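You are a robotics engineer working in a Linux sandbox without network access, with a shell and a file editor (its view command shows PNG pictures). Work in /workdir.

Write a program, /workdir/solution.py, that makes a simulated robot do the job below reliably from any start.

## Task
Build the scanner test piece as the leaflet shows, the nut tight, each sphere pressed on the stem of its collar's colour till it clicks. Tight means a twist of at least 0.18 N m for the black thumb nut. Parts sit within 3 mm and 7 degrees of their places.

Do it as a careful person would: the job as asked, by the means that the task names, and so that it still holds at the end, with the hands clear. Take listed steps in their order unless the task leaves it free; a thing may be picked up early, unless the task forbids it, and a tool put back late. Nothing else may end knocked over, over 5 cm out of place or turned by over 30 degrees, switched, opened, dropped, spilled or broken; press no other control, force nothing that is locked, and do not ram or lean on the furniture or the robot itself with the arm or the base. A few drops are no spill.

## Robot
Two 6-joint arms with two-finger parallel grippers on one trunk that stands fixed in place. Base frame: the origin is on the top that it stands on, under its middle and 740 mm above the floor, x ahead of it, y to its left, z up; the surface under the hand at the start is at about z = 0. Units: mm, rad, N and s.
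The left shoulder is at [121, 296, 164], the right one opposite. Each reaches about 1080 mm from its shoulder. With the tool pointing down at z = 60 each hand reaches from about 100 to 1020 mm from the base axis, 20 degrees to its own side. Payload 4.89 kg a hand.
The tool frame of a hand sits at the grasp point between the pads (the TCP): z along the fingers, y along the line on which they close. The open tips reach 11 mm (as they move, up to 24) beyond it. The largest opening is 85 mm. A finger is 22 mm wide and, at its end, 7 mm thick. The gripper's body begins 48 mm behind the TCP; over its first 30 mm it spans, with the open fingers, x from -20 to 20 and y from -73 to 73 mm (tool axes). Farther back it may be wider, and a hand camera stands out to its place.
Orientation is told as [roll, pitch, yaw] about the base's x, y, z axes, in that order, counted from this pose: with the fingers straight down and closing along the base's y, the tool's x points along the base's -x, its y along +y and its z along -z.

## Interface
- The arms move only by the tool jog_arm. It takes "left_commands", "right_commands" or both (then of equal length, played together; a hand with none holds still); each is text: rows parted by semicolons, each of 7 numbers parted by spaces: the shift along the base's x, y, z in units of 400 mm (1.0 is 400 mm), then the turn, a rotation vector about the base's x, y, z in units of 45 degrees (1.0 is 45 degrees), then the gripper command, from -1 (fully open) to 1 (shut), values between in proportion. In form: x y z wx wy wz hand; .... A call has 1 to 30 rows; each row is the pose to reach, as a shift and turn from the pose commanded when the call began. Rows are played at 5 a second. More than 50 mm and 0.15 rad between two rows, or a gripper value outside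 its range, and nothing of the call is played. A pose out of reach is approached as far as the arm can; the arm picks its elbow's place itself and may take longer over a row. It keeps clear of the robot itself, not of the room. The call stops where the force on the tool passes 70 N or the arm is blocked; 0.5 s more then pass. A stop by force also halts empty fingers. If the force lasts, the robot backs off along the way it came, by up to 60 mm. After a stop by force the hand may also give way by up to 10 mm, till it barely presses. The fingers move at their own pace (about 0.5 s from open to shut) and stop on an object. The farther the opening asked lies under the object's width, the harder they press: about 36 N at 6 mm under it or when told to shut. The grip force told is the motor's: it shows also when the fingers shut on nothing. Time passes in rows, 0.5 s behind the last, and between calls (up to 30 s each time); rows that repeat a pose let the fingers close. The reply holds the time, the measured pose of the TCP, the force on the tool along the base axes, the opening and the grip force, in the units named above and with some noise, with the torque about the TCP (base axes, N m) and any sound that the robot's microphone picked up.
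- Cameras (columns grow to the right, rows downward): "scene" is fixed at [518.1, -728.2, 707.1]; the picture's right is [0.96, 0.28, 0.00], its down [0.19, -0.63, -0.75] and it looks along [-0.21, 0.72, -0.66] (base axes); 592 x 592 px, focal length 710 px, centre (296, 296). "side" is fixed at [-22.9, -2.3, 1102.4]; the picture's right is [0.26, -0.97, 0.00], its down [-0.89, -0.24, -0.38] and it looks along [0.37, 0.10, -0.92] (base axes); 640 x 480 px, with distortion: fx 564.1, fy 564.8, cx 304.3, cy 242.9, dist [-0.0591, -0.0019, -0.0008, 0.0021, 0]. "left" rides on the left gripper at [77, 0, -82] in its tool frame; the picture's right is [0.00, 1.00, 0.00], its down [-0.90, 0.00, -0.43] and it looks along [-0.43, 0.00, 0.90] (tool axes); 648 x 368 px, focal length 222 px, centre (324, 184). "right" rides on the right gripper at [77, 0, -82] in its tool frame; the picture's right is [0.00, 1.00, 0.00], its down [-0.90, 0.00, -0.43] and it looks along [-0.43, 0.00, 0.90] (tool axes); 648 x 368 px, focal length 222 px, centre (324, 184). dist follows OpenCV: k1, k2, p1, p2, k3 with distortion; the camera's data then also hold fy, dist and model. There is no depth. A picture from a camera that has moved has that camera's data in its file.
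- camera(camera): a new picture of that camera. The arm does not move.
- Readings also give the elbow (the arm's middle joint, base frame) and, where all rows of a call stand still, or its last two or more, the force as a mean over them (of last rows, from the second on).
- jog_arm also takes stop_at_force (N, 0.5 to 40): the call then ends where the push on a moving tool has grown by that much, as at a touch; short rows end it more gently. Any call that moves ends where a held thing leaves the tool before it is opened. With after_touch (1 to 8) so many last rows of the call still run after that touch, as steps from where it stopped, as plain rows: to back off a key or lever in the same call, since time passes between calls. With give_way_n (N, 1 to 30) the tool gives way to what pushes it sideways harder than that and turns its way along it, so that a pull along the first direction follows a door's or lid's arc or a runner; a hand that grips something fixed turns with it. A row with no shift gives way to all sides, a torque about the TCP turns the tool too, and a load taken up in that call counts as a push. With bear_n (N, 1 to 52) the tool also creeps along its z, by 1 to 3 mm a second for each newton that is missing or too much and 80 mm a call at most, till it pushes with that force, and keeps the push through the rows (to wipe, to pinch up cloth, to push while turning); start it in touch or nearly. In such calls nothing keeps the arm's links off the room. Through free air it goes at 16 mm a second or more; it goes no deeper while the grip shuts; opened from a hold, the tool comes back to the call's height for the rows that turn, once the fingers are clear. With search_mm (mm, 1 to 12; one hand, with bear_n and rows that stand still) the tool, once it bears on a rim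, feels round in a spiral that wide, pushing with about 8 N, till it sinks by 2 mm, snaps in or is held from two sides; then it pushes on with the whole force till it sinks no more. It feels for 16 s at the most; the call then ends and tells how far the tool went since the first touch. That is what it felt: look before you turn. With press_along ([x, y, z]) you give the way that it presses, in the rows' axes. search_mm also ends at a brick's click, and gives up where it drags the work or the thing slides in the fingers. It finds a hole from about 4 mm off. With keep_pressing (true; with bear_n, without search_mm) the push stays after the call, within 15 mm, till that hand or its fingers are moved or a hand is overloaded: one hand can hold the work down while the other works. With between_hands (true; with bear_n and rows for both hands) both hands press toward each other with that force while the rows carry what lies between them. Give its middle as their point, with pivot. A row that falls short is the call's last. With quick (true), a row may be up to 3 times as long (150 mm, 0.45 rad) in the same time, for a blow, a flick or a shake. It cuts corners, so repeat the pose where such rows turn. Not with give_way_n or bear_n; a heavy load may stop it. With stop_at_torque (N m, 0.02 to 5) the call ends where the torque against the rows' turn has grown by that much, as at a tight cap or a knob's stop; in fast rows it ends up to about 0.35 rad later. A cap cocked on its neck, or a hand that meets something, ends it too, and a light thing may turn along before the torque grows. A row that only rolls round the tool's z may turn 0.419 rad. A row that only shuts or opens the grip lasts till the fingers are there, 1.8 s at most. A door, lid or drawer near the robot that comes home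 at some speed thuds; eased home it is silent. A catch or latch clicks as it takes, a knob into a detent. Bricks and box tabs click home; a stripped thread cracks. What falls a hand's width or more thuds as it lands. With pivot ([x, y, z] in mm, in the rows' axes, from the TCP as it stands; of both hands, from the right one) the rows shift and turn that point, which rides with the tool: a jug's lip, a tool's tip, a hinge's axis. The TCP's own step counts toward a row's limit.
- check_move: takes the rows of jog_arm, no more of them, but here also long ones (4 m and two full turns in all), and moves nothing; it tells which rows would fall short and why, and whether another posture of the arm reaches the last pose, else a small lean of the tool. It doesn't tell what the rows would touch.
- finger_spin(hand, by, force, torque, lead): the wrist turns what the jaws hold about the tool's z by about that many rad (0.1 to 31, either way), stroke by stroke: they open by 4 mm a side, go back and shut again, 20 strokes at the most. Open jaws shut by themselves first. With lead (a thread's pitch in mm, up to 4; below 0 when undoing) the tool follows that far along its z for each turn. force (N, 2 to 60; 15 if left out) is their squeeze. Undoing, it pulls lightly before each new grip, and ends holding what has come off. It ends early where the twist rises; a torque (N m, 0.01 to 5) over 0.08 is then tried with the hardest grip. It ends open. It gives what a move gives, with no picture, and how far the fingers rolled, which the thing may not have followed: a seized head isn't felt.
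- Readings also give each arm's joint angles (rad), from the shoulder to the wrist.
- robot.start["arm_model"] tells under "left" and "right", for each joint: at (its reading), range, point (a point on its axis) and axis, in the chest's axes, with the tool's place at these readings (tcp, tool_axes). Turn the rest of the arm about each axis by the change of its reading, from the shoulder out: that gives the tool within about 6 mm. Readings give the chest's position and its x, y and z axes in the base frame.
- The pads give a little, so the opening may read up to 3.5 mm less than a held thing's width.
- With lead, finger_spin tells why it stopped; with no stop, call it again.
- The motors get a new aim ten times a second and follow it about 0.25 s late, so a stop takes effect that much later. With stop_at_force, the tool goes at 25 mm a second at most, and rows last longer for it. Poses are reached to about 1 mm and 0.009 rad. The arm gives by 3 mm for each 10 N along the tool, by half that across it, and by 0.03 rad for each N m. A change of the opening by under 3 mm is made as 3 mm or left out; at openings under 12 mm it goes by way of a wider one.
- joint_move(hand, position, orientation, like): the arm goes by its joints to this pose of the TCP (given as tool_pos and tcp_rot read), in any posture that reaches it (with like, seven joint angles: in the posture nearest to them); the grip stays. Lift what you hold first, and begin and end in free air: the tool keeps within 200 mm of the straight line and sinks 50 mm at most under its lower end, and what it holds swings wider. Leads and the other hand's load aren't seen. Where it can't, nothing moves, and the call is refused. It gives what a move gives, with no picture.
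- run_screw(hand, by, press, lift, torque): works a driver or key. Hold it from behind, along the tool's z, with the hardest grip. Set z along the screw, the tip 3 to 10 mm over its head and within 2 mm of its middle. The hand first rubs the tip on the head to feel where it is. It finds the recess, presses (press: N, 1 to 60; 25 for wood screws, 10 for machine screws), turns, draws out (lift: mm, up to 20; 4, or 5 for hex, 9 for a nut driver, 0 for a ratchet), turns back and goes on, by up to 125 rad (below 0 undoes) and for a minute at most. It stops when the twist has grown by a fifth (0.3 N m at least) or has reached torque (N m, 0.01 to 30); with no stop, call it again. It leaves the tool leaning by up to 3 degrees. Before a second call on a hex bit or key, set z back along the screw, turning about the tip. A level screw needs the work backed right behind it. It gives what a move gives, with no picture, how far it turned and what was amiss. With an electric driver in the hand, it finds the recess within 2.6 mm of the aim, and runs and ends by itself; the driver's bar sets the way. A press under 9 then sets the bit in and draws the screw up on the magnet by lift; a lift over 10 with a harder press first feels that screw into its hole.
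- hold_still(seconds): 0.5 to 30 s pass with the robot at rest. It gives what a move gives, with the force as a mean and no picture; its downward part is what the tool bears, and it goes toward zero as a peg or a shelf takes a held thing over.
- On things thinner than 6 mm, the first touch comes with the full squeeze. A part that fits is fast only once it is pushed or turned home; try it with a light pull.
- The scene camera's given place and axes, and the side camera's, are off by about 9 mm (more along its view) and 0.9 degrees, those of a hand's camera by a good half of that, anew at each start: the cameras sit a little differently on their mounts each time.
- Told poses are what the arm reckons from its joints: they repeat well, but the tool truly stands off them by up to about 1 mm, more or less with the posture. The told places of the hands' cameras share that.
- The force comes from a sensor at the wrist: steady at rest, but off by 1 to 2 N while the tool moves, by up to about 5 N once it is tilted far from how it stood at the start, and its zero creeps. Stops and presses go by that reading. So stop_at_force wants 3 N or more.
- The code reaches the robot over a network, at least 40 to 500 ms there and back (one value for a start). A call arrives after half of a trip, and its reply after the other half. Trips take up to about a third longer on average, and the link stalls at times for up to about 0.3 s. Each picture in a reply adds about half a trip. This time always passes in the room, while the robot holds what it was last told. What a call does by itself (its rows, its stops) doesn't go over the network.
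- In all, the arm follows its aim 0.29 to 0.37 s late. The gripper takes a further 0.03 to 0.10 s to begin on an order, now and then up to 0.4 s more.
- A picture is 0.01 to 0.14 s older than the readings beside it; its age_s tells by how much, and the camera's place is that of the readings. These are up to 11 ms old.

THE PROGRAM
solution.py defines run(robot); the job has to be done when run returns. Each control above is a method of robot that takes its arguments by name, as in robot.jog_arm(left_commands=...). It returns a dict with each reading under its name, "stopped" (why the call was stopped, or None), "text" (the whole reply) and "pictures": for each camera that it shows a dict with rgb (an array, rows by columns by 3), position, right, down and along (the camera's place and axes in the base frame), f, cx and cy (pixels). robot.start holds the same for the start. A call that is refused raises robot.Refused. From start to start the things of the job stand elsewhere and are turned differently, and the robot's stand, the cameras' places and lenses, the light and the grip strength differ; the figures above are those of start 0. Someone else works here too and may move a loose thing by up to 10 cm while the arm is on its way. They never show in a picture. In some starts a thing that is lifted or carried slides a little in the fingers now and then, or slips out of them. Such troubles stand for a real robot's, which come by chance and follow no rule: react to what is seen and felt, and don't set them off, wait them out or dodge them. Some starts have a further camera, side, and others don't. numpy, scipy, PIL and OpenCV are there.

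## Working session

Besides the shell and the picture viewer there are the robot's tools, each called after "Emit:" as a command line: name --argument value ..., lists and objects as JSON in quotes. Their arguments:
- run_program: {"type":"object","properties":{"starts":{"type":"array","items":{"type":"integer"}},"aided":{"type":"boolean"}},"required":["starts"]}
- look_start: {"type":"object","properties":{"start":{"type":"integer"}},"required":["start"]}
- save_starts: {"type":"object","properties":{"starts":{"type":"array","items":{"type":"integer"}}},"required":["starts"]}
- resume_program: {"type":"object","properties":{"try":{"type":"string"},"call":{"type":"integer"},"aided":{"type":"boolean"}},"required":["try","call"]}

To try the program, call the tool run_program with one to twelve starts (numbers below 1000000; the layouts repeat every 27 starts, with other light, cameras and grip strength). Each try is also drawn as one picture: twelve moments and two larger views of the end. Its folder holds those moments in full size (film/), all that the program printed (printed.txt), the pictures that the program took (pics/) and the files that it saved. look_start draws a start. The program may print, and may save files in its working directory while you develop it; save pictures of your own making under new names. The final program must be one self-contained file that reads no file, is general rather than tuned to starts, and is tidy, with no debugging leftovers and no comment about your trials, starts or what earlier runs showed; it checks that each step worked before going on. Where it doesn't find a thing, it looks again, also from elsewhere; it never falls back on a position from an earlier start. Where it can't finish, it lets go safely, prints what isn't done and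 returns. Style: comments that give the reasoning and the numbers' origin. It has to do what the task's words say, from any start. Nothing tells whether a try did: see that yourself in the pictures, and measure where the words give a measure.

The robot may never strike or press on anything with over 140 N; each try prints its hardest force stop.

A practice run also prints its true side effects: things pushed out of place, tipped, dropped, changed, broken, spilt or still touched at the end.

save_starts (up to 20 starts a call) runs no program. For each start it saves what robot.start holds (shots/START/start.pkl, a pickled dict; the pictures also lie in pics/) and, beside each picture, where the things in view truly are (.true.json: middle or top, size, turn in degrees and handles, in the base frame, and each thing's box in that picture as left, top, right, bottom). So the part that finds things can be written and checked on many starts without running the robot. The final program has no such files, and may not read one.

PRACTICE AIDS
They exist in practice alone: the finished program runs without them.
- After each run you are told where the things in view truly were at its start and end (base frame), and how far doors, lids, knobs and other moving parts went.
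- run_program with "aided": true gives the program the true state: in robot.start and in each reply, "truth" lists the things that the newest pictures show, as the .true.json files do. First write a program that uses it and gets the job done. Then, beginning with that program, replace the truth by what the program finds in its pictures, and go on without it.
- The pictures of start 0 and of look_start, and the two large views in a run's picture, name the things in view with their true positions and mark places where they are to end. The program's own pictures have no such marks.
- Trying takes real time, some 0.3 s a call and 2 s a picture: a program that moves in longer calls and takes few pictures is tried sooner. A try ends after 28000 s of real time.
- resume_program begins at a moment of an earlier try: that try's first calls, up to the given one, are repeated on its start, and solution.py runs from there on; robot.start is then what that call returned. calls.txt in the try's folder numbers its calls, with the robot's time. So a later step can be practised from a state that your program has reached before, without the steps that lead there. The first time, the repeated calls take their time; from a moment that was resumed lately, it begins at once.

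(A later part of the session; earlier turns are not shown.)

View /workdir/v/a.png

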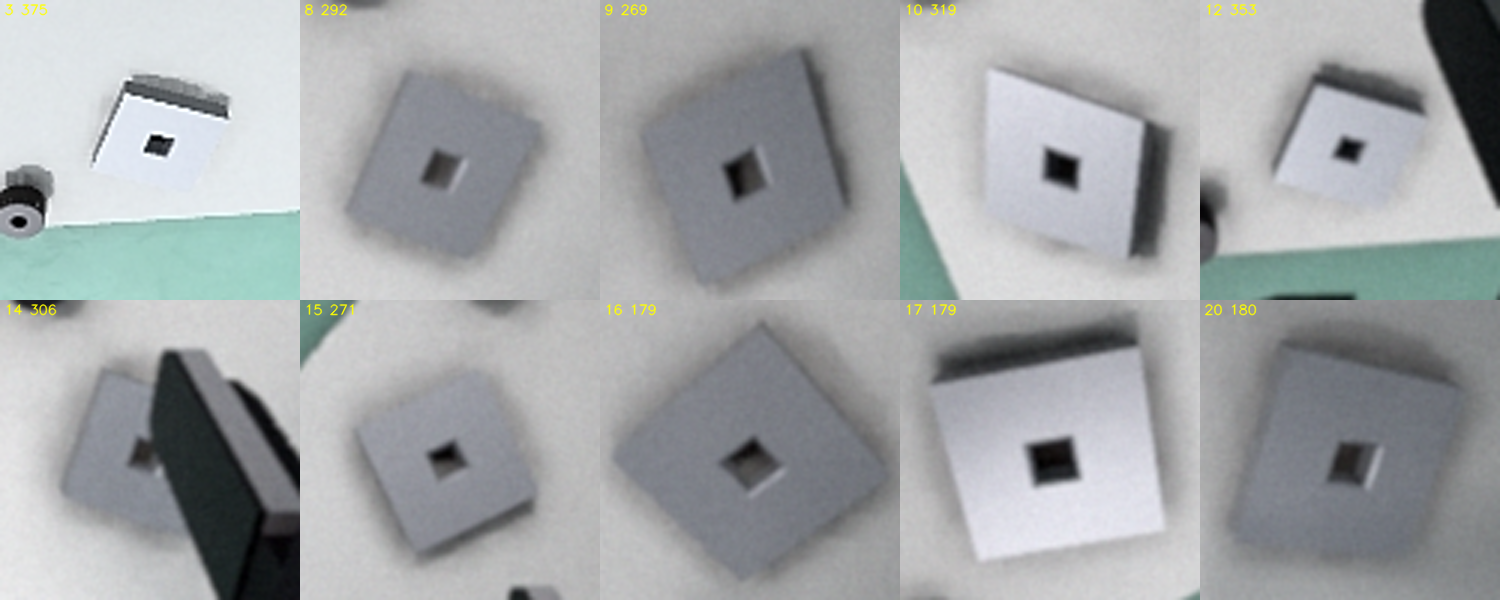

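```bash
cd /workdir && ls && wc -l src/*.py && cat src/60_job.py
```

```text
dev
ov.py
ov2.py
pics
runs
shots
solution.py
src
src_013
src_015
src_018
src_024
src_025
src_030
start0
v
   263 src/10_shapes.py
    88 src/15_kit.py
   374 src/30_arm.py
   466 src/40_vision.py
   224 src/50_plan.py
   602 src/60_job.py
  2017 total


# ------------------------------------------------------- moving and looking

SIDES = {'left': 1, 'right': -1}
PARK = (340, 430, 300)        # where the left hand waits; the right one mirrors it
PARK_AHEAD = (530, 290, 300)  # or here, to let the other hand reach in close to this arm's foot
# Where the left camera surveys from, as x, y, z, yaw and pitch; the right one mirrors it.
# They show the base from all round and at several rolls, as the calibration needs.
SURVEY = [(330, 400, 290, 0, 0), (330, 350, 280, 45, 0), (330, 130, 290, 0, 0), (330, -20, 270, -90, 0),
          (280, 60, 270, 90, 10), (210, 170, 290, 0, 25), (250, 390, 290, 0, 25), (400, 350, 280, -45, 25)]
SEARCH_SPOTS = flat_grid((150, 320, 480), (-480, -300, -110, 110, 300, 480), 15).reshape(-1, 3)
# The least likeness of a true part; look-alikes stay about a fifth under it.
LIKE = {'plate': 0.52, 'nut': 0.37, 'cone': 0.45, 'stem': 0.4, 'sphere': 0.3}
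FAINT = 0.6   # this share of it will do where the part is expected, or is yet to be seen close up


class Scene:
    """The things on the table, and how the hands go and look for them."""

    def __init__(self, robot):
        self.robot = robot
        self.arms = {hand: Arm(robot, hand) for hand in SIDES}
        self.room = Room(self.arms)
        self.base, self.parts = make_base(), make_parts()
        self.boards = [make_board(False), make_board(True)]

    @property
    def things(self):
        return [thing for thing in self.room.things if thing.pose is not None]

    @property
    def placed_parts(self):
        return [part for part in self.parts if part.pose is not None]

    def park(self, arm, spot=PARK):
        pose = frame(DOWN, np.multiply(spot, (1, SIDES[arm.hand], 1)))
        if length(arm.aim[:3, 3] - pose[:3, 3]) > 10:
            self.room.go(arm, pose)

    def take_turn(self, arm):
        """Only one arm works at a time; the other waits out of its way."""
        self.park(self.room.other(arm))
        return arm

    def arms_for(self, place):
        """The arm on that side first."""
        return sorted(self.arms.values(), key=lambda arm: -SIDES[arm.hand] * place[1])

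    def snap(self, arm):
        if arm.load:
            arm.load[0].pose = arm.tool @ arm.load[1]
        picture = self.robot.camera(camera=arm.hand)['pictures'][arm.hand]
        return View(arm, picture, links(arm.hand, arm.joints)[1][:5] + self.room.other(arm).rods() + TRUNK)

    def look(self, target, back=85, arm=None, **wishes):
        """A picture of the target from the best place that this arm, or either, gets to."""
        for arm in [arm] if arm else self.arms_for(target):
            for pose in itertools.islice(lookouts(self.room, self.take_turn(arm), target, back, **wishes), 3):
                with contextlib.suppress(Trouble):
                    self.room.go(arm, pose)
                    return self.snap(arm)
        raise Trouble('no place to look from')

    def close_ups(self, part):
        views, axis = [], part.pose[:3, 2] if part.kind in ('stem', 'sphere') else None
        for _ in range(2):
            views.append(self.look(part.place, earlier=views, axis=axis, skip=(part,)))
        return views

    def mind_unseen(self):
        """Keeps the arms above any part whose place is not known."""
        heights = [BOARD_TOP + np.ptp(part.skin[:, 2]) + 8 for part in self.parts if part.pose is None]
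        self.room.unseen = Thing('unseen', [Block(250, 700, 0, max(heights))], shift(450 * X)) if heights else None

    def tour(self, rise):
        """Pictures from the survey's places, or so far over them; finds the base and calibrates on it."""
        views = []
        for hand, side in SIDES.items():
            arm = self.take_turn(self.arms[hand])
            for x, y, z, yaw, pitch in SURVEY:
                rotation = turn(np.radians(side * yaw) * Z) @ turn(np.radians(pitch) * Y) @ DOWN
                self.room.go(arm, frame(rotation, (x, side * y, z + rise) - rotation @ CAMERA[:3, 3]), 85)
                views.append(self.snap(arm))
            arm.mount, arm.cast = np.eye(4), colour_cast(views[-len(SURVEY):])
        for view in views:
            view.develop()
        rough = find_base(views)
        for arm in self.arms.values():
            self.base.pose = calibrate(self.base_views(arm, views, rough), rough)
        return views

    def base_views(self, arm, views, rough):
        """This arm's pictures, and more of the base if it stands so far to the other side that few show it."""
        own = [view for view in views if view.arm is arm]
        for _ in range(5):
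            showing = [view for view in own if len(dots_seen(view, rough, 16)[0]) >= 4]
            note('showing', arm.hand, len(showing))  #dev
            if len(showing) >= 4:
                break
            with contextlib.suppress(Trouble):
                own.append(self.look(rough[:3, 3], 170, arm, earlier=showing + own[len(SURVEY):]))
        return own

    def survey(self):
        """Finds the room and all that is in it."""
        # Till they are seen, the walls and the leaflet are taken to be as near as they can be.
        leaflet = make_leaflet(360)
        leaflet.pose = shift(425 * X) @ LEAFLET_LEAN
        self.room.walls, self.room.things = np.array([645.0, 580.0]), [leaflet]
        self.mind_unseen()
        for arm in self.arms.values():
            arm.line(shift(max(320 - arm.aim[2, 3], 0) * Z) @ arm.aim, in_air=True)
        try:
            views = self.tour(0)
        except Trouble as trouble:
            print(f'Once more: {trouble}.')
            views = self.tour(30)
        self.room.walls, leaflet = find_walls(views), make_leaflet()
        leaflet.pose = find_leaflet(views, self.room.walls[0])
        for board, side in zip(self.boards, (-1, 1)):
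            board.pose = find_board(board, views, side)
        self.room.things = [self.base, leaflet, *self.boards, *self.parts]
        for part in self.parts:
            part.last_seen = self.boards[part.kind in ('stem', 'sphere')].place
            self.recognise(part, views, LIKE[part.kind])
        for part in self.parts:
            if part.pose is None:
                self.inspect(part, views)
        self.mind_unseen()

    def recognise(self, part, views, least, rejected=()):
        """Tries the spots that hint at the part, and takes the best if it is alike enough."""
        part.pose, matches = None, []
        known = [thing for thing in self.things if thing not in (self.base, *self.boards)]
        for spot in clues(part, views, self.base, known)[:8]:
            score, pose = match(part, spot, views, self.base, self.things)
            # One close look may have been aimed badly, but hardly two.
            if sum(length(apply(pose, part.middle) - place) < 25 for place in rejected) < 2:
                matches.append((score, pose))
                if score > 1.15 * LIKE[part.kind]:
                    break
        if matches:
            score, pose = max(matches, key=lambda pair: pair[0])
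            part.last_seen, part.pose = apply(pose, part.middle), pose if score > least else None
        note('recognise', part.name, np.round([m[0] for m in matches], 2), part.pose is not None and where(part))  #dev

    def inspect(self, part, older=()):
        """Measures the part's pose in two close-ups, and returns them.

        If it is not where it was, it is looked for: there first, then farther and farther off.
        """
        views, rejected, balls, doubtful = [], [], [], [(0.75 * LIKE[part.kind], None, None)]
        near = (part.last_seen if part.pose is None else part.place) * (1, 1, 0) + 15 * Z
        spots = [near, near, near, *sorted(SEARCH_SPOTS, key=lambda spot: length(spot - near))]
        while spots and len(rejected) < 10:
            if part.pose is None and (views or older):
                self.recognise(part, [*older, *views], FAINT * LIKE[part.kind], rejected)
            self.mind_unseen()
            if part.pose is None:
                if part.kind == 'sphere' and (views or older) and len(balls) < 6:
                    # A ball can hide its collar from one side, but not from three.
                    new = [spot for spot in strays([*older, *views], self.things, self.room.walls)
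                           if all(length(spot - ball) > 40 for ball in balls)]
                    note('strays', new)  #dev
                    balls, spots = balls + new[:1], 3 * new[:1] + spots
                older = ()   # they may show it where it no longer is
                with contextlib.suppress(Trouble):
                    # A sphere that stands on its collar shows its colour only from the side.
                    axis = Z if part.kind == 'sphere' and len(spots) % 2 else None
                    views.append(self.look(spots.pop(0), 150, earlier=views[-2:], axis=axis))
                continue
            close, part.last_seen = self.close_ups(part), part.place
            pose = fit(part, part.pose, close, others=self.things)
            score = possible(part, pose, self.base, self.things) * likeness(part, pose, close, self.things)[0]
            anew = match(part, apply(part.pose, part.marked.middle), close, self.base, self.things)
            score, part.pose = max((score, pose), anew, key=lambda pair: pair[0])
            note('inspect', part.name, score, where(part), part.place - part.last_seen); keep('inspect', part, close)  #dev
            part.pose = rested(part, way_up(part, part.pose, close, self.things))
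            if score > LIKE[part.kind]:
                return close
            rejected.append(part.last_seen)
            doubtful.append((score, part.pose, close))
            views, part.pose = views + close, None
        # With nothing better anywhere, a near miss is the part in a poor light.
        _, part.pose, close = max(doubtful, key=lambda entry: entry[0])
        self.mind_unseen()
        if close is None:
            raise Trouble(f'the {part.name} was not found')
        return close

    def base_from(self, view, guess=None):
        """The base's pose in this picture, if enough dots show. The base and its load are noted there."""
        seen = base_in(view, self.base.pose if guess is None else guess, self.placed_parts)
        if seen is not None:
            pose = level(*seen[:2, 3], 0, yaw_of(seen))
            for part in self.parts:
                if part.seated:
                    part.pose = pose @ inverse(self.base.pose) @ part.pose
            self.base.pose = pose
        return seen

    def locate_base(self, arm):
        """Looks at the base from above, and for it if it has been moved."""
        views = []
        for _ in range(4):
            views.append(self.look(self.base.place, 150, arm, earlier=views, skip=(self.base, *self.parts)))
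            if self.base_from(views[-1]) is not None:
                return
            if len(views) > 1 and self.base_from(views[-1], find_base(views)) is not None:
                self.base_from(views[-1])
                return
        raise Trouble('the base was not found')


# ----------------------------------------------------------------- the job

THREAD_PITCH, THREAD_LENGTH = 1.25, 7.5   # M8; the nut drops on the stud to this far over its seat
NUT_TWIST = 0.28                          # N m; half as much again as is asked for
SEATED = 3.5    # mm from the seat; the errors of picture and arm stay under it, and a rim is twice as high
ATTEMPTS = 15   # for each part


class Job(Scene):
    """Takes each part from where it lies to its seat."""

    def holder(self):
        return next((arm for arm in self.arms.values() if arm.load), None)

    def stem_for(self, sphere):
        return next(part for part in self.parts if part.kind == 'stem' and part.colour == sphere.colour)

    def free_arms(self, part, spots):
        """The arms in turn, each with the other one out of its way."""
        for spot, arm in itertools.product(spots, self.arms_for(part.place)):
            try:
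                self.park(self.room.other(arm), spot)
            except Trouble:
                continue
            yield arm

    def plan_grasp(self, part):
        """The arm and its hold; failing one that can seat the part, one that can bring it into the open."""
        for goal, spots in ((self.base.pose @ part.seat, [PARK]), (None, [PARK, PARK_AHEAD])):
            for arm in self.free_arms(part, spots):
                _, held, tool, opening = choose_hold(self.room, arm, part, goal)
                if held is not None:
                    return arm, held, tool, opening
        self.shove(part)
        raise Trouble(f'the {part.name} had to be pushed into the open')

    def shove(self, part):
        """Pushes a part that no fingers can get round, after a new look at its neighbours."""
        for other in self.placed_parts:
            if other is not part and not other.seated and length(other.place - part.place) < 70:
                self.inspect(other)
        for arm in self.free_arms(part, [PARK, PARK_AHEAD]):
            tool, move = choose_push(self.room, arm, part)
            if tool is not None:
                part.shunned.append(tool)
                self.room.go(arm, tool @ shift(-APPROACH * Z), 0)
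                if self.reach(arm, tool):
                    arm.line(shift(move) @ tool, step=3, stop_at_force=5)   # slowly, or it would roll on
                    arm.line(shift(-4 * unit(move)) @ arm.tool)
                    part.pose = shift((arm.tool[:3, 3] - tool[:3, 3]) * (1, 1, 0) - 4 * unit(move)) @ part.pose
                    note('shoved', part.name, arm.tool[:3, 3] - tool[:3, 3], arm.force)  #dev
                self.let_go(arm, 0)
                return
        raise Trouble(f'no hand can get at the {part.name}')

    def fetch(self, part, views):
        """Takes the part that these close-ups show in a hand."""
        arm, held, tool, opening = self.plan_grasp(part)
        part.shunned.append(tool)   # should it come to another try, that is made otherwise
        self.room.go(arm, tool @ shift(-APPROACH * Z), opening)
        # The last picture counts most: it shares the arm's error with the grasp.
        view, grasp = self.snap(arm), inverse(part.pose) @ tool
        pose = fit(part, part.pose, views + [view], others=self.things, reaches=(2, 1.2, 1))
        pose = fit(part, pose, [view], (0.6, 0.6, 0.6, 0, 0, 0), others=self.things, reaches=(1.5, 1))
        score = likeness(part, pose, [view], self.things)[0]
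        note('pregrasp', part.name, score, apply(pose, part.middle) - part.place, np.degrees(angle(pose[:3, 2], part.pose[:3, 2]))); keep('pregrasp', part, [view], pose)  #dev
        if score < FAINT * LIKE[part.kind]:
< truncated lines 307-353 >
...      def handy(place):
            part.pose = place[0] @ held
            return any(choose_hold(self.room, other, part, self.base.pose @ part.seat)[1] is not None
                       for other in self.arms_for(part.place))

        tool, opening = next(filter(handy, places), places[0])
        self.room.go(arm, shift(LIFT * Z) @ tool)
        arm.line(shift(-4 * Z) @ tool, step=3, stop_at_force=4)
        part.pose = arm.tool @ held
        note('aside', part.name, where(part), arm.tool[:3, 3] - tool[:3, 3])  #dev
        self.let_go(arm, opening)

    def measure_load(self, view):
        """Fits the held part's pose in the fingers; returns how far it has slid or pivoted there."""
        arm, (part, held) = view.arm, view.arm.load
        was = part.pose
        anchor = view.tool @ shift(apply(held, part.grip_point))
        # Flat pads leave a ball free to roll any way, all else only about their line.
        loose = 0.1 if part.kind == 'sphere' else 0.01
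        spread = (1, 0.5, 1, loose, 0.05, loose)
        # It slides down between the pads: as they stand now, as they stood when they took it, or in between.
        downs = -unit(along(view.tool[2, :3], arm.taken_at[2, :3], 0.35) * (1, 0, 1)) @ view.tool[:3, :3].T
        slides = (downs[:, None] * np.arange(3, 22, 1.5)[:, None]).reshape(-1, 3)
        slide = shift(slides[np.argmax(likeness(part, was, [view], offsets=slides))])
        poses = [fit(part, move @ was, [view], spread, move @ anchor, reaches=(3, 2, 1.2, 1, 1))
                 for move in (np.eye(4), slide)]
        # Along the line of sight, a wrong place may look up to a third better than the true one.
        scores = [likeness(part, pose, [view])[0] for pose in poses]
        score, part.pose = max(scores), poses[int(scores[1] > 1.4 * scores[0])]
        change = inverse(anchor) @ part.pose @ inverse(was) @ anchor  #dev
        note('in hand', part.name, score, change[:3, 3], np.degrees(turn_vector(change[:3, :3])), np.array(scores)); keep('hand', part, [view])  #dev
        if score < FAINT * LIKE[part.kind]:
            raise Awkward(f'the {part.name} could not be made out in the fingers')
        arm.load = part, inverse(view.tool) @ part.pose
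        return length(apply(part.pose, part.skin) - apply(was, part.skin)).max()

    def seat_from(self, view, part):
        """The seat as this picture has it, or None where it shows too little."""
        base = self.base_from(view)
        if part.kind != 'sphere':
            return None if base is None else base @ part.seat
        # A stem leans a little in its socket, so a sphere is aimed at the stem itself.
        stem = self.stem_for(part)
        upright = (self.base.pose if base is None else base) @ stem.seat
        pose = fit(stem, upright, [view], (0.4, 0.4, 0.2, 0.012, 0.012, 0), upright, self.things, (3, 2, 1.2, 1))
        score, seat = likeness(stem, pose, [view], self.things)[0], inverse(stem.seat) @ part.seat
        note('stem', base is not None, score, (pose @ seat - upright @ seat)[:3, 3]); keep('stem', stem, [view], pose)  #dev
        return pose @ seat if score > FAINT * LIKE['stem'] else None

    def hover(self, arm):
        """Brings the held part over its seat; returns the tool's pose with it seated, and the opening."""
        part, located = arm.load[0], False
        rise = part.entry + HOVER
        for _ in range(5):
            seat = self.base.pose @ part.seat
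            stances = Stances(self.room, arm, part, spun(part, seat), arm.load[1], rise)
            _, tool, opening = stances.best()
            if tool is None:
                _, tool, opening = stances.best(least=-3)   # if the part has pivoted, some of the arm's play may go
            if tool is None or not arm.grips(part):
                break
            self.room.go(arm, shift(rise * Z) @ tool)
            view = self.snap(arm)
            if self.measure_load(view) > 5:
                continue   # the hand has to stand otherwise
            pose, seen = part.pose, self.seat_from(view, part)
            if seen is None and located and part.kind == 'sphere':
                self.stem_for(part).seated = False
                raise Trouble(f'the stem for the {part.name} was not seen in its socket')
            if seen is not None or located:
                return aligned(part, pose, seat if seen is None else seen) @ inverse(arm.load[1]), opening
            self.locate_base(arm)
            located = True
        raise Awkward(f'the {part.name} cannot be set in as it is held')

    def deliver(self, arm):
        """Carries the held part to its seat, sets it in and lets go."""
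        part, snaps = arm.load[0], arm.snaps
        tool, opening = self.hover(arm)
        part.shunned.append(tool)
        play = shift((THREAD_LENGTH if part.kind == 'nut' else 0) * Z)
        arm.line(shift((part.entry + 4) * Z) @ tool, step=10)
        # A stem or the cone that is half way in drops the rest, so an unseen slide does no harm.
        over, leeway = self.lower(arm, play @ tool), part.entry / 2 if part.kind in ('stem', 'cone') else SEATED
        if over > leeway:
            # It bears on a rim: let the hand feel round for the hole.
            arm.play([arm.aim] * 2, bear_n=8, search_mm=4, press_along=[0, 0, -1])
            note('search', arm.tool[:3, 3] - tool[:3, 3], arm.force)  #dev
            over = self.lower(arm, play @ tool)
        if not -SEATED < over <= leeway and arm.snaps == snaps:
            arm.line(shift((tool[2, 3] + part.entry + HOVER - arm.aim[2, 3]) * Z) @ arm.aim, step=10)
            raise Awkward(f'the {part.name} did not go on')
        if part.kind == 'sphere':
            # With more force than this, the ball slides in the fingers.
            part.fast = arm.snaps > snaps or self.press(arm, (16, 24))
        part.pose = play @ aligned(part, part.pose, self.base.pose @ part.seat)
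        self.let_go(arm, opening)
        self.confirm(part, [self.snap(arm)])
        part.shunned.clear()

    @staticmethod
    def lower(arm, tool):
        """Lowers the hand till it bears on something; returns how far that is over this pose."""
        for force in (5, 5, 7, 9):
            arm.line(shift((tool[2, 3] - 2 * SEATED - arm.aim[2, 3]) * Z) @ arm.aim, step=2, stop_at_force=force)
            note('lower', force, arm.tool[:3, 3] - tool[:3, 3], arm.force)  #dev
            if not arm.grips(arm.load[0]):
                raise Awkward(f'the {arm.load[0].name} came out of the fingers')
            over = arm.tool[2, 3] - tool[2, 3]
            if over < (2.5 if force == 5 else SEATED):
                break
            arm.play([arm.tool])   # goes along with a chamfer's push to the side
        return over

    @staticmethod
    def press(arm, forces):
        """Pushes straight down, harder and harder; whether a snap was heard."""
        snaps = arm.snaps
        for force in forces:
            # The arm gives 0.3 mm for each N; 3 mm more are for the snap and for slack.
            arm.line(shift(-(0.3 * force + 3) * Z) @ arm.tool, step=1, rest=1, stop_at_force=force)
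            note('press', force, arm.tool[:3, 3], arm.force, arm.snaps - snaps)  #dev
            if arm.snaps > snaps:
                return True
        return False

    def on_seat(self, part, pose):
        """Whether this pose is the part's seat; a nut that is not yet tight may be anywhere on its thread."""
        local = inverse(self.base.pose @ part.seat) @ pose
        offset = apply(local, part.middle) - part.middle
        if part.kind == 'nut' and not part.fast:
            offset[2] -= np.clip(offset[2], 0, THREAD_LENGTH)
        return length(offset) < SEATED and tilt_of(local) < np.radians(10 if part.kind == 'sphere' else 7)

    def sits(self, part, views, share):
        """Whether the pictures show the part on its seat, with this share of its usual likeness."""
        pose = fit(part, part.pose, views, (1.5, 1.5, 2, 0.1, 0.1, 0.1), others=self.things, reaches=(4, 3, 2, 1.2))
        score = likeness(part, pose, views, self.things)[0]
        note('set', part.name, len(views), score, apply(pose, part.middle) - part.place, np.degrees(tilt_of(pose))); keep('set', part, views, pose)  #dev
        return score > share * LIKE[part.kind] and self.on_seat(part, pose)

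    def confirm(self, part, views):
        """Checks a part in these pictures, and in close-ups if they leave a doubt."""
        part.seated = self.sits(part, views, 0.85) or self.sits(part, self.close_ups(part), FAINT)
        if not part.seated:
            raise Trouble(f'the {part.name} is not on its seat')

    def stand_over(self, part, beyond_tips, opening=None):
        """Brings a hand upright over a seated part; returns the arm, its pose to work from, and the opening."""
        depth = tip_reach(part.width if opening is None else opening) + beyond_tips
        held = frame(DOWN, depth * Z) @ shift(-part.grip_point)
        for arm in sorted(self.arms.values(), key=lambda arm: length(arm.tool[:3, 3] - part.place)):
            stances = Stances(self.room, self.take_turn(arm), part, spun(part, part.pose), held, 0)
            stances.cost += np.nan_to_num(abs(stances.joints[:, 5]))   # leaves the wrist room for its strokes
            _, tool, wide = stances.best()
            if tool is not None:
                grasp = inverse(part.pose) @ tool
                self.room.go(arm, tool @ shift(-APPROACH * Z), wide if opening is None else opening)
                if self.base_from(self.snap(arm)) is None:
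                    self.locate_base(arm)
                    self.room.go(arm, part.pose @ grasp @ shift(-APPROACH * Z))
                return arm, part.pose @ grasp, arm.opening
        raise Trouble(f'no hand can stand over the {part.name}')

    def tighten(self, nut):
        """Spins the nut down its stud till the twist rises to what is asked."""
        arm, tool, opening = self.stand_over(nut, -9)
        home = (self.base.pose @ nut.seat @ inverse(nut.pose) @ tool)[2, 3]   # the tool's height with the nut down
        if self.reach(arm, tool):
            # The hand follows the thread down, so a nut that only spins ends this too.
            for _ in range(8):
                reply = arm.call(self.robot.finger_spin, hand=arm.hand, by=31, lead=THREAD_PITCH, torque=NUT_TWIST)
                note('spin', reply['stopped'], reply['fingers rolled'], arm.tool[:3, 3] - tool[:3, 3], arm.force)  #dev
                nut.fast = 'torque asked for' in (reply['stopped'] or '')
                if reply['stopped'] or arm.tool[2, 3] < home - 3:
                    break
            arm.aim = arm.tool.copy()
            nut.pose = shift((0 if nut.fast else max(arm.tool[2, 3] - home, 0)) * Z) @ self.base.pose @ nut.seat
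        self.let_go(arm, opening)
        self.confirm(nut, [self.snap(arm)])
        if not nut.fast:
            raise Trouble('the nut is not tight yet')

    def push_home(self, sphere):
        """Presses on top of the ball with the shut fingertips."""
        arm, tool, _ = self.stand_over(sphere, sphere.width / 2, 0)
        arm.line(shift(-3 * Z) @ tool, step=3, stop_at_force=5)
        sphere.fast = self.press(arm, (18, 26, 36))   # push fits take 30 N at the most
        self.let_go(arm, 0)
        self.confirm(sphere, [self.snap(arm)])
        if not sphere.fast:
            raise Trouble(f'the {sphere.name} did not click')

    def work_on(self, part):
        """Takes a part through its steps, from wherever it was left."""
        if not part.seated and not self.holder():
            views = self.inspect(part)
            part.seated = self.on_seat(part, part.pose)
            if not part.seated:
                self.fetch(part, views)
        if not part.seated:
            self.deliver(self.holder())
        if not part.done:
            (self.tighten if part.kind == 'nut' else self.push_home)(part)

    def review(self):
        """Looks the finished piece over from three sides."""
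        views = []
        for _ in range(3):
            views.append(self.look(self.base.place + 40 * Z, 150, earlier=views, skip=(self.base, *self.parts)))
            self.base_from(views[-1])
        for part in self.parts:
            if part.kind != 'plate':   # the nut holds the plates, and hides much of them
                self.confirm(part, views)

    def empty_hand(self, unless=None):
        """Puts down what a hand holds, but for this part; notes a part that has slipped out."""
        arm = self.holder()
        if arm and arm.gap < 3:
            part = arm.load[0]
            print(f'The {part.name} slipped out of the fingers.')
            part.last_seen, part.pose, arm.load = arm.tool[:3, 3], None, None
        elif arm and arm.load[0] is not unless:
            self.set_aside(arm)

    def next_part(self, attempts):
        """The first one that is not done. Stems, and spheres, go on in any order: a stubborn one lets others by."""
        undone = [part for part in self.parts if not part.done]
        if undone and undone[0].kind in ('stem', 'sphere'):
            return min((part for part in undone if part.kind == undone[0].kind), key=lambda part: attempts[part] // 3)
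        return next(iter(undone), None)

    def build(self):
        """Works on part after part, till all are done; a trouble only makes it look again."""
        attempts, awkward, last = collections.Counter(), False, None
        while True:
            part = self.next_part(attempts)
            attempts[part] += 1
            if attempts[part] > ATTEMPTS:
                raise Trouble(f'the {part.name} could not be fitted' if part else 'the piece could not be looked over')
            try:
                self.empty_hand(None if awkward else part)
                awkward = False
                if part is None:
                    return self.review()
                self.work_on(part)
            except Trouble as trouble:
                print(f'Once more: {trouble}.')
                note('TROUBLE', trouble)  #dev
                # The same trouble twice running will not go away with the hold as it is, either.
                awkward = awkward or isinstance(trouble, Awkward) or str(trouble) == last
                last = str(trouble)

    def stand_clear(self):
        """Puts down what is still held, and takes both hands away."""
        with contextlib.suppress(Trouble):
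            self.empty_hand()
        for arm in sorted(self.arms.values(), key=lambda arm: arm.tool[2, 3]):
            with contextlib.suppress(Trouble):
                self.park(arm)


def run(robot):
    robot = _Logged(robot)  #dev
    job = Job(robot)
    try:
        job.survey()
        job.build()
        print('The test piece is built.')
    except Trouble as trouble:
        undone = ', '.join(part.name for part in job.parts if not part.done)
        print(f'Stopped: {trouble}. Not done: {undone or "the last look at the piece"}.')
    finally:
        job.stand_clear()
```

```bash
cd /workdir && sed -n 300,362p src/60_job.py
```

```text
        """The part's likeness where it is thought to be, give or take a mm."""
        pose = fit(part, part.pose, [view], (0.6, 0.6, 0.6, 0, 0, 0), others=self.things, reaches=(1.5, 1))
        note('shows', part.name, likeness(part, pose, [view], self.things)[0], apply(pose, part.middle) - part.place); keep('shows', part, [view], pose)  #dev
        return likeness(part, pose, [view], self.things)[0]

    @staticmethod
    def reach(arm, pose, force=6):
        """Straight to a pose, stopping at a touch; whether it got there. A brush may stop it once."""
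        for _ in range(2):
            arm.line(pose, step=5, stop_at_force=force)
            if length(arm.tool[:3, 3] - pose[:3, 3]) < 2.5:
                return True
        return False

    @staticmethod
    def let_go(arm, opening):
        arm.play([arm.tool])   # takes the strain off first, or the hand would spring
        arm.fingers(opening)
        arm.load = None
        arm.line(arm.aim @ shift(-APPROACH * Z), step=15, rest=1)

    def set_aside(self, arm):
        """Puts the held part down in the open, if it can be so that a hand can then take it to its seat."""
        part, held = arm.load
        self.park(arm)
        places = list(itertools.islice(resting_places(self.room, self.take_turn(arm)), 12))
        if not places:
            raise Trouble(f'there is no room to put the {part.name} down')

        def handy(place):
            part.pose = place[0] @ held
            return any(choose_hold(self.room, other, part, self.base.pose @ part.seat)[1] is not None
                       for other in self.arms_for(part.place))

        tool, opening = next(filter(handy, places), places[0])
        self.room.go(arm, shift(LIFT * Z) @ tool)
        arm.line(shift(-4 * Z) @ tool, step=3, stop_at_force=4)
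        part.pose = arm.tool @ held
        note('aside', part.name, where(part), arm.tool[:3, 3] - tool[:3, 3])  #dev
        self.let_go(arm, opening)

    def measure_load(self, view):
        """Fits the held part's pose in the fingers; returns how far it has slid or pivoted there."""
        arm, (part, held) = view.arm, view.arm.load
        was = part.pose
        anchor = view.tool @ shift(apply(held, part.grip_point))
        # Flat pads leave a ball free to roll any way, all else only about their line.
        loose = 0.1 if part.kind == 'sphere' else 0.01
        spread = (1, 0.5, 1, loose, 0.05, loose)
        # It slides down between the pads: as they stand now, as they stood when they took it, or in between.
        downs = -unit(along(view.tool[2, :3], arm.taken_at[2, :3], 0.35) * (1, 0, 1)) @ view.tool[:3, :3].T
        slides = (downs[:, None] * np.arange(3, 22, 1.5)[:, None]).reshape(-1, 3)
        slide = shift(slides[np.argmax(likeness(part, was, [view], offsets=slides))])
        poses = [fit(part, move @ was, [view], spread, move @ anchor, reaches=(3, 2, 1.2, 1, 1))
                 for move in (np.eye(4), slide)]
        # Along the line of sight, a wrong place may look up to a third better than the true one.
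        scores = [likeness(part, pose, [view])[0] for pose in poses]
        score, part.pose = max(scores), poses[int(scores[1] > 1.4 * scores[0])]
        change = inverse(anchor) @ part.pose @ inverse(was) @ anchor  #dev
        note('in hand', part.name, score, change[:3, 3], np.degrees(turn_vector(change[:3, :3])), np.array(scores)); keep('hand', part, [view])  #dev
        if score < FAINT * LIKE[part.kind]:
            raise Awkward(f'the {part.name} could not be made out in the fingers')
        arm.load = part, inverse(view.tool) @ part.pose
```

```bash
cd /workdir && cat src/30_arm.py
```

```text
# ---------------------------------------------------------------- the arms
# Both arms are mirror images of one 6-joint arm; lengths are those of
# robot.start["arm_model"]. Joint vectors are stacked, one row for each posture.

UPPER_ARM, FOREARM, WRIST, HAND = 425.0, 392.0, 100.0, 242.0
SHOULDER_OUT, ELBOW_OUT, WRIST_OUT = 138.0, 7.0, 134.0   # sideways from the arm's base axis
ARM_FOOT = np.array([60.0, -420.0, 164.0])
MIRROR = {'right': np.array([1.0, 1.0, 1.0]), 'left': np.array([1.0, -1.0, 1.0])}
# The joints' ranges, narrowed to stay off the stretched elbow and the flat wrist.
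JOINT_LOW = np.array([-2.9, -1.6, 0.3, -1.1, 0.35, -3.0])
JOINT_HIGH = np.array([2.9, 1.9, 2.83, 4.7, 2.79, 3.0])
JOINT_WEIGHT = np.array([1.0, 1.0, 0.8, 0.6, 0.6, 0.3])   # how much each one sweeps
# The robot refuses poses that bring an arm this near itself, the other arm or the trunk.
OWN_MARGIN, OTHER_MARGIN, TRUNK_MARGIN = 38.0, 18.0, 10.0
# The trunk as rods (ends, radius): its foot, both sides of its bracket, and the leaning mast.
TRUNK = [((0, 0, 0), (0, 0, 40), 56), ((-110, -15, 98), (64, -15, 98), 17), ((-110, 15, 98), (64, 15, 98), 17),
         ((0, 0, 100), (-215, 0, 850), 22)]
PAD_WIDTH, PAD_THICKNESS, PAD_LENGTH = 22.0, 7.0, 38.0


def tip_reach(gap):
    """How far the fingertips stand beyond the TCP; felt on the table top."""
    return np.interp(gap, [0, 15, 32, 44, 56, 70, 85], [24, 24.4, 23.4, 22.1, 19.8, 16.4, 11.2])


def pad_corners(gap):
    tip = tip_reach(gap)
    return [np.array(list(itertools.product((-PAD_WIDTH / 2, PAD_WIDTH / 2),
                                            (side * gap / 2, side * (gap / 2 + PAD_THICKNESS)),
                                            (tip, tip - PAD_LENGTH)))) for side in (-1, 1)]


@functools.lru_cache(maxsize=64)
def hand_balls(gap):
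    """The hand as balls (x, y, z, radius) in the tool frame; all but the pads have some play."""
    h, tip = gap / 2, tip_reach(gap)
    bars = [  # ends as (y, z), radius, half the width along x
        ((h + 3.5, tip - 3.5), (h + 3.5, tip - 35), 3.5, 11),
        ((h + 9, tip - 11), (h + 10, tip - 33), 5.5, 10),
        ((h + 10, tip - 44), (h + 26, tip - 52), 9.5, 17),
        ((h + 28, tip - 60), (57 + 0.1 * h, -67 - 0.55 * h), 10.5, 16),
        ((h + 9, tip - 50), (14, -72), 9.5, 21)]
    balls = []
    for a, b, radius, half in bars:
        for (y, z), side in itertools.product(along(a, b, 1.5 * radius), (-1, 1)):
            balls += [(x, side * y, z, radius) for x in along(radius - half, half - radius, 1.5 * radius)]
    for side in (-1, 1):
        balls += [(x, side * y, tip, 0) for x in (-11, -4, 4, 11) for y in (h, h + PAD_THICKNESS)]
        balls += [(x, side * (h + 3.5), z, 0) for x in (-11.5, 11.5) for z in tip - np.array([0, 7])]
        balls += [(0, side * 8, -70, 25), (0, side * 24, -88, 26), (-40, side * 9, -93, 18),
                  (-40, side * 9, -110, 18)]
    balls += [(0, 0, z, 44) for z in (-118, -145, -172, -200)]
    balls += [(80, 0, -95, 24), (52, 0, -110, 14)]   # the camera and its stalk
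    return np.array(balls, float)


def links(hand, joints):
    """The tool's poses, and the arm's links as rods (one end, other end, radius)."""
    q = np.atleast_2d(joints)
    cos, sin = np.cos(q[:, 0]), np.sin(q[:, 0])
    out, side = np.c_[cos, sin, 0 * cos], np.c_[-sin, cos, 0 * cos]

    def leaning(by):
        return np.sin(by)[:, None] * out + np.cos(by)[:, None] * Z

    upper, fore = leaning(q[:, 1]), leaning(q[:, 1] + q[:, 2])
    wrist = leaning(q[:, 1] + q[:, 2] - q[:, 3] + np.pi / 2)
    foot = ARM_FOOT + 0 * out
    shoulder = foot + SHOULDER_OUT * side
    elbow = foot + ELBOW_OUT * side + UPPER_ARM * upper
    first = elbow + FOREARM * fore
    second = first + (WRIST_OUT - ELBOW_OUT) * side
    centre = second + WRIST * wrist
    z = np.cos(q[:, 4:5]) * side + np.sin(q[:, 4:5]) * np.cross(side, wrist)
    x = -np.cos(q[:, 5:6]) * wrist - np.sin(q[:, 5:6]) * np.cross(z, wrist)
    m = MIRROR[hand]
    tool = frame(np.stack([x * m, np.cross(z * m, x * m), z * m], 2), (centre + HAND * z) * m)
    rods = [(foot - 150 * Z, foot + 20 * Z, 62), (shoulder - 100 * side, shoulder + 20 * side, 60),
            (shoulder, shoulder + 400 * upper, 50), (elbow + 20 * side, elbow + 140 * side, 55),
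            (elbow, first, 38), (first - 20 * side, first + 120 * side, 40),
            (second - 10 * wrist, centre + 10 * wrist, 40), (centre - 20 * z, centre + 20 * z, 40)]
    return tool, [(a * m, b * m, r) for a, b, r in rods]


def joints_for(hand, poses):
    """Postures for tool poses, elbow up; rows of NaN where there is none."""
    poses, m = np.reshape(poses, (-1, 4, 4)), MIRROR[hand]
    x, z = poses[:, :3, 0] * m, poses[:, :3, 2] * m
    centre = poses[:, :3, 3] * m - HAND * z - ARM_FOOT
    with np.errstate(invalid='ignore', divide='ignore'):
        radius = length(centre[:, :2])
        q1 = np.arctan2(centre[:, 1], centre[:, 0]) - np.arcsin(WRIST_OUT / radius)
        out, side = np.c_[np.cos(q1), np.sin(q1), 0 * q1], np.c_[-np.sin(q1), np.cos(q1), 0 * q1]
        q5 = np.arccos(np.sum(z * side, 1))
        wrist = np.cross(z, side) / np.sin(q5)[:, None]
        ahead, up = np.sum((centre - WRIST * wrist) * out, 1), (centre - WRIST * wrist)[:, 2]
        q3 = np.arccos((ahead ** 2 + up ** 2 - UPPER_ARM ** 2 - FOREARM ** 2) / (2 * UPPER_ARM * FOREARM))
        q2 = np.arctan2(ahead, up) - np.arctan2(FOREARM * np.sin(q3), UPPER_ARM + FOREARM * np.cos(q3))
        q4 = q2 + q3 + np.pi / 2 - np.arctan2(np.sum(wrist * out, 1), wrist[:, 2])
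        q4 = (q4 - JOINT_LOW[3]) % (2 * np.pi) + JOINT_LOW[3]
        q6 = np.arctan2(-np.sum(x * np.cross(z, wrist), 1), -np.sum(x * wrist, 1))
        q = np.c_[q1, q2, q3, q4, q5, q6]
        # Close to the base axis the first joint would have to whirl.
        q[~(np.all((q > JOINT_LOW) & (q < JOINT_HIGH), 1) & (radius > WRIST_OUT + 25))] = np.nan
    return q


def rod_distance(points, a, b, radius):
    """Points (postures, points, 3) from a rod that is fixed or has one place for each posture."""
    a, way = np.reshape(a, (-1, 1, 3)), np.reshape(np.subtract(b, a), (-1, 1, 3))
    offset = points - a
    share = np.clip(np.sum(offset * way, 2) / np.sum(way * way, 2), 0, 1)
    return length(offset - share[..., None] * way) - radius


def rod_balls(rods):
    """Rods as rows of balls: centres (postures, balls, 3) and radii."""
    centres, radii = [], []
    for a, b, radius in rods:
        a, b = np.atleast_2d(a), np.atleast_2d(b)
        count = int(length(b[0] - a[0]) / (0.7 * radius)) + 2
        centres.append(np.linspace(a, b, count, axis=1))
        radii += [radius] * count
    return np.concatenate(centres, 1), np.array(radii, float)


class Arm:
    """One arm: its readings, the pose last commanded, and the calls that move it."""

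    def __init__(self, robot, hand):
        self.robot, self.hand = robot, hand
        self.load = None                                # (part, its pose in the tool frame) while it holds one
        self.taken_at = None                            # the tool's pose when it took that part
        self.mount, self.cast = np.eye(4), np.ones(3)   # its camera: error of the told pose, and tint
        self.zero, self.snaps = np.zeros(3), 0          # the force read in free air; snaps heard
        self.read(robot.start)
        self.aim, self.opening = self.tool.copy(), 85.0

    def read(self, reply):
        def value(name):
            return np.array(reply[f'{self.hand}_{name}'], float)

        self.tool = frame(Rotation.from_euler('xyz', value('tcp_rot')).as_matrix() @ DOWN, value('tool_pos'))
        self.joints = value('joint angles')[[0, 1, 3, 4, 5, 6]]
        self.force, self.gap = value('contact_force') - self.zero, float(value('finger_gap'))
        self.snaps += bool(re.search('heard:.*(snap|click)', reply.get('text', '')))

    def call(self, control, **arguments):
        try:
            reply = control(**arguments)
        except self.robot.Refused as refusal:
            raise Trouble(f'the robot refused: {refusal}') from refusal
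        self.read(reply)
        return reply

    def tare(self):
        self.zero, self.force = self.zero + self.force, np.zeros(3)

    def grips(self, part):
        """Whether the opening is that of the part; the pads give by up to 3.5 mm."""
        return -4.5 < self.gap - part.width < 2.5

    def rods(self):
        """The whole arm as it stands, for the other one to avoid."""
        hand = [((0, 0, -200), (0, 0, -90), 44), ((-45, 0, -100), (80, 0, -95), 26),
                ((0, -52, -70), (0, 52, -70), 32), ((0, -48, -10), (0, 48, -10), 32)]
        tool, rods = links(self.hand, self.joints)
        return rods + [(apply(tool[0], a), apply(tool[0], b), r) for a, b, r in hand]

    def play(self, poses, opening=None, in_air=False, **options):
        """One jog through the poses. Returns the reply."""
        if opening is not None:
            self.opening = float(np.clip(opening, 0, 85))
        rows = [np.r_[(pose[:3, 3] - self.aim[:3, 3]) / 400,
                      turn_vector(pose[:3, :3] @ self.aim[:3, :3].T) / (np.pi / 4),
                      1 - self.opening / 42.5] for pose in poses]
        text = ';'.join(' '.join(f'{value:.5f}' for value in row) for row in rows)
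        reply = self.call(self.robot.jog_arm, **{f'{self.hand}_commands': text}, **options)
        # Rows count from the commanded pose, which is not told. It is the last
        # row's, unless the call ended early or the robot steered by itself.
        if in_air:
            self.tare()
        free = self.yielded(-self.force)
        if reply['stopped'] or 'bear_n' in options or length(free[:3, 3] - poses[-1][:3, 3]) > 3:
            self.aim = free
        else:
            self.aim = blend(poses[-1], free, 0.25)   # the tool scatters about the aim
        return reply

    def yielded(self, force, pose=None):
        """Where a force would push the tool: it gives 0.3 mm/N along itself, half that across."""
        pose = self.tool if pose is None else pose
        return shift(pose[:3, :3] @ (force @ pose[:3, :3] * (0.15, 0.15, 0.3))) @ pose

    def line(self, pose, step=30.0, rest=0, **options):
        """Straight to the pose, in rows of so many mm, and then still for some rows."""
        count = max(length(pose[:3, 3] - self.aim[:3, 3]) / step,
                    length(turn_vector(pose[:3, :3] @ self.aim[:3, :3].T)) / 0.12)
        count = int(np.clip(np.ceil(count), 1, 30 - rest))
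        poses = [blend(self.aim, pose, (k + 1) / count) for k in range(count)]
        return self.play(poses + [pose] * rest, **options)

    def fingers(self, opening):
        return self.play([self.aim] * 4, opening)

    def follow(self, path, opening=None):
        """Along a path of postures, in rows under the limits of 50 mm and 0.15 rad."""
        rows = [self.aim]
        for a, b in zip(path, path[1:]):
            poses = links(self.hand, along(a, b, 0.008))[0]
            for pose, ahead in zip(poses, poses[1:]):
                if (length(ahead[:3, 3] - rows[-1][:3, 3]) > 44
                        or length(turn_vector(ahead[:3, :3] @ rows[-1][:3, :3].T)) > 0.14):
                    rows.append(pose)
            rows += [poses[-1]] * 2   # the arm lags, and would cut the corner
        rows = rows[1:]
        while rows:
            # 21 rows turn by less than half a turn, which a rotation vector can still tell.
            batch, rows = rows[:21], rows[21:]
            reply = self.play(batch, opening, in_air=True)
            if reply['stopped'] or length(self.tool[:3, 3] - batch[-1][:3, 3]) > 4:
                raise Trouble(f'the {self.hand} arm was held up: {reply["stopped"] or "it fell short"}')


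def blend(a, b, share):
    rotation = turn(share * turn_vector(b[:3, :3] @ a[:3, :3].T)) @ a[:3, :3]
    return frame(rotation, a[:3, 3] + share * (b[:3, 3] - a[:3, 3]))


# ---------------------------------------------------------------- the room

CEILING = 700.0        # under the wall shelf, which begins at about 760
LINK_PLAY = 12.0       # the links keep this much more from things than the fingertips
PATH_CLEARANCE = 20.0
HORIZON = 25.0         # greater distances are all the same to the planner


class Room:
    """What is known to stand about, and ways for an arm between it."""

    def __init__(self, arms):
        self.arms, self.things = arms, []
        self.unseen = None                        # a block that stands for parts whose place is not known
        self.walls = np.array([np.inf, np.inf])   # x of the one ahead, y of the one to the left
        self.random = np.random.default_rng(0)

    def other(self, arm):
        return self.arms['left' if arm.hand == 'right' else 'right']

    def distance(self, points, skip=(), horizon=HORIZON):
        result = np.minimum(points[:, 2], horizon)
        result = np.minimum(result, np.minimum(CEILING - points[:, 2], (self.walls - points[:, :2]).min(1)))
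        for thing in (*self.things, self.unseen):
            if thing and thing.pose is not None and thing not in skip:
                result = np.minimum(result, thing.distance(points, horizon))
        return result

    def hand_clearance(self, poses, gap, skip=()):
        balls = hand_balls(gap)
        return self.ball_clearance(carried(poses, balls[:, :3]), balls[:, 3], skip)

    def ball_clearance(self, centres, radii, skip):
        distance = self.distance(centres.reshape(-1, 3), skip, HORIZON + radii.max())
        return (distance.reshape(centres.shape[:2]) - radii).min(1, initial=HORIZON)

    def body_slack(self, arm, joints, gap):
        """How much nearer the arm could come to the robot itself before it is refused."""
        tool, rods = links(arm.hand, joints)
        balls = hand_balls(gap)
        balls = np.vstack([balls[balls[:, 3] > 5], balls[balls[:, 3] == 0]])
        hand = carried(tool, balls[:, :3])
        hand_radii = balls[:, 3] * 0.9   # without the play
        wrist, wrist_radii = rod_balls(rods[5:])
        upper, upper_radii = rod_balls(rods[2:5])
        slack = np.full(len(tool), np.inf)
        for centres, radii, own in ((hand, hand_radii, rods[:3]), (wrist, wrist_radii, rods[:3]),
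                                    (upper, upper_radii, [])):
            for others, margin in ((own, OWN_MARGIN), (self.other(arm).rods(), OTHER_MARGIN), (TRUNK, TRUNK_MARGIN)):
                for rod in others:
                    slack = np.minimum(slack, (rod_distance(centres, *rod) - radii).min(1) - margin)
        return np.minimum(slack, (rod_distance(hand, *rods[4]) - hand_radii).min(1) - 15)

    def clearance(self, arm, joints, gap, skip=(), load=None, slack=0.0):
        """For each posture, the least distance to the room; -inf where the robot is in its own way."""
        joints = np.atleast_2d(joints)
        result = np.full(len(joints), -np.inf)
        good = np.flatnonzero(~np.isnan(joints[:, 0]))
        if len(good):
            good = good[self.body_slack(arm, joints[good], gap) > slack]
        if len(good):
            tool, rods = links(arm.hand, joints[good])
            centres, radii = rod_balls(rods[2:])
            if load:
                skip = (*skip, load[0])
            result[good] = np.minimum(self.hand_clearance(tool, gap, skip),
                                      self.ball_clearance(centres, radii + LINK_PLAY, skip))
            if load:
                skin = carried(tool @ load[1], load[0].skin)
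                result[good] = np.minimum(result[good], self.ball_clearance(skin, 0 * skin[0, :, 0], skip))
        return result

    def path(self, arm, goal, gap):
        """Postures from where the arm is to the goal, straight between them in joint space."""
        start = joints_for(arm.hand, arm.aim)[0]
        ends = np.array([arm.joints if np.isnan(start[0]) else start, goal])
        end_poses = links(arm.hand, ends)[0]
        slack = min(self.body_slack(arm, ends, gap).min(), 0) - 1.5

        def room_at(joints, skip):
            return self.clearance(arm, joints, gap, skip, arm.load, slack)

        # A hand that is already down among the unseen things can only heed the known ones.
        skip = () if room_at(ends, ()).min() > 0 else (self.unseen,)
        end_room = np.minimum(room_at(ends, skip), PATH_CLEARANCE)

        def free(a, b):
            q = along(a * JOINT_WEIGHT, b * JOINT_WEIGHT, 0.02) / JOINT_WEIGHT
            tool = links(arm.hand, q)[0]
            # The ends may lie close to things; the clearance has to grow away from them.
            away = length(tool[:, None, :3, 3] - end_poses[:, :3, 3])
            need = np.minimum((end_room - 0.5 + 0.12 * away).min(1), PATH_CLEARANCE)
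            if np.isnan(joints_for(arm.hand, tool[1:])).any():
                return False
            return all(np.all(room_at(q[rows], skip) >= need[rows]) for rows in (slice(None, None, 4), slice(None)))

        if free(*ends):
            return list(ends)
        for rise in (40, 90, 150, 220):
            over = joints_for(arm.hand, shift(rise * Z) @ end_poses)
            way = [ends[0], *over[~np.isnan(over[:, 0])], ends[1]]
            if all(free(a, b) for a, b in zip(way, way[1:])):
                return shortened(way, free)
        return shortened(self.explore(ends, free), free)

    def explore(self, ends, free):
        """Grows a tree of postures from each end till the two meet."""
        trees = [[[end]] for end in ends]   # each node is the way from its root
        low = np.maximum(ends.min(0) - 0.8, JOINT_LOW)
        high = np.minimum(ends.max(0) + 0.8, JOINT_HIGH)

        def nearest(tree, q):
            return min(tree, key=lambda way: length((way[-1] - q) * JOINT_WEIGHT))

        for attempt in range(700):
            grown, waiting = trees[attempt % 2], trees[1 - attempt % 2]
            q = self.random.uniform(low, high)
            way = nearest(grown, q)
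            q = way[-1] + (q - way[-1]) * min(1, 0.45 / length((q - way[-1]) * JOINT_WEIGHT))
            if free(way[-1], q):
                grown.append(way + [q])
                rest = nearest(waiting, q)
                if free(q, rest[-1]):
                    return (grown[-1] + rest[::-1])[::-1 if attempt % 2 else 1]
        raise Trouble('no clear way for the arm')

    def go(self, arm, pose, opening=None):
        """Takes the tool to a pose in free air. The fingers travel at the narrower of their two openings."""
        goal = joints_for(arm.hand, pose)[0]
        if self.clearance(arm, goal, min(arm.gap, opening or 85), (self.unseen,), arm.load, -5)[0] < -5:
            raise Trouble('a pose is out of reach, or too near something')
        if opening is not None and opening < arm.opening:
            arm.follow(self.path(arm, goal, opening), opening)
        else:
            arm.follow(self.path(arm, goal, arm.gap))
            if opening is not None and opening > arm.opening:
                arm.fingers(opening)


def shortened(way, free):
    result, at = [way[0]], 0
    while at < len(way) - 1:
        at = next(k for k in range(len(way) - 1, at, -1) if k == at + 1 or free(way[at], way[k]))
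        result.append(way[at])
    return result
```

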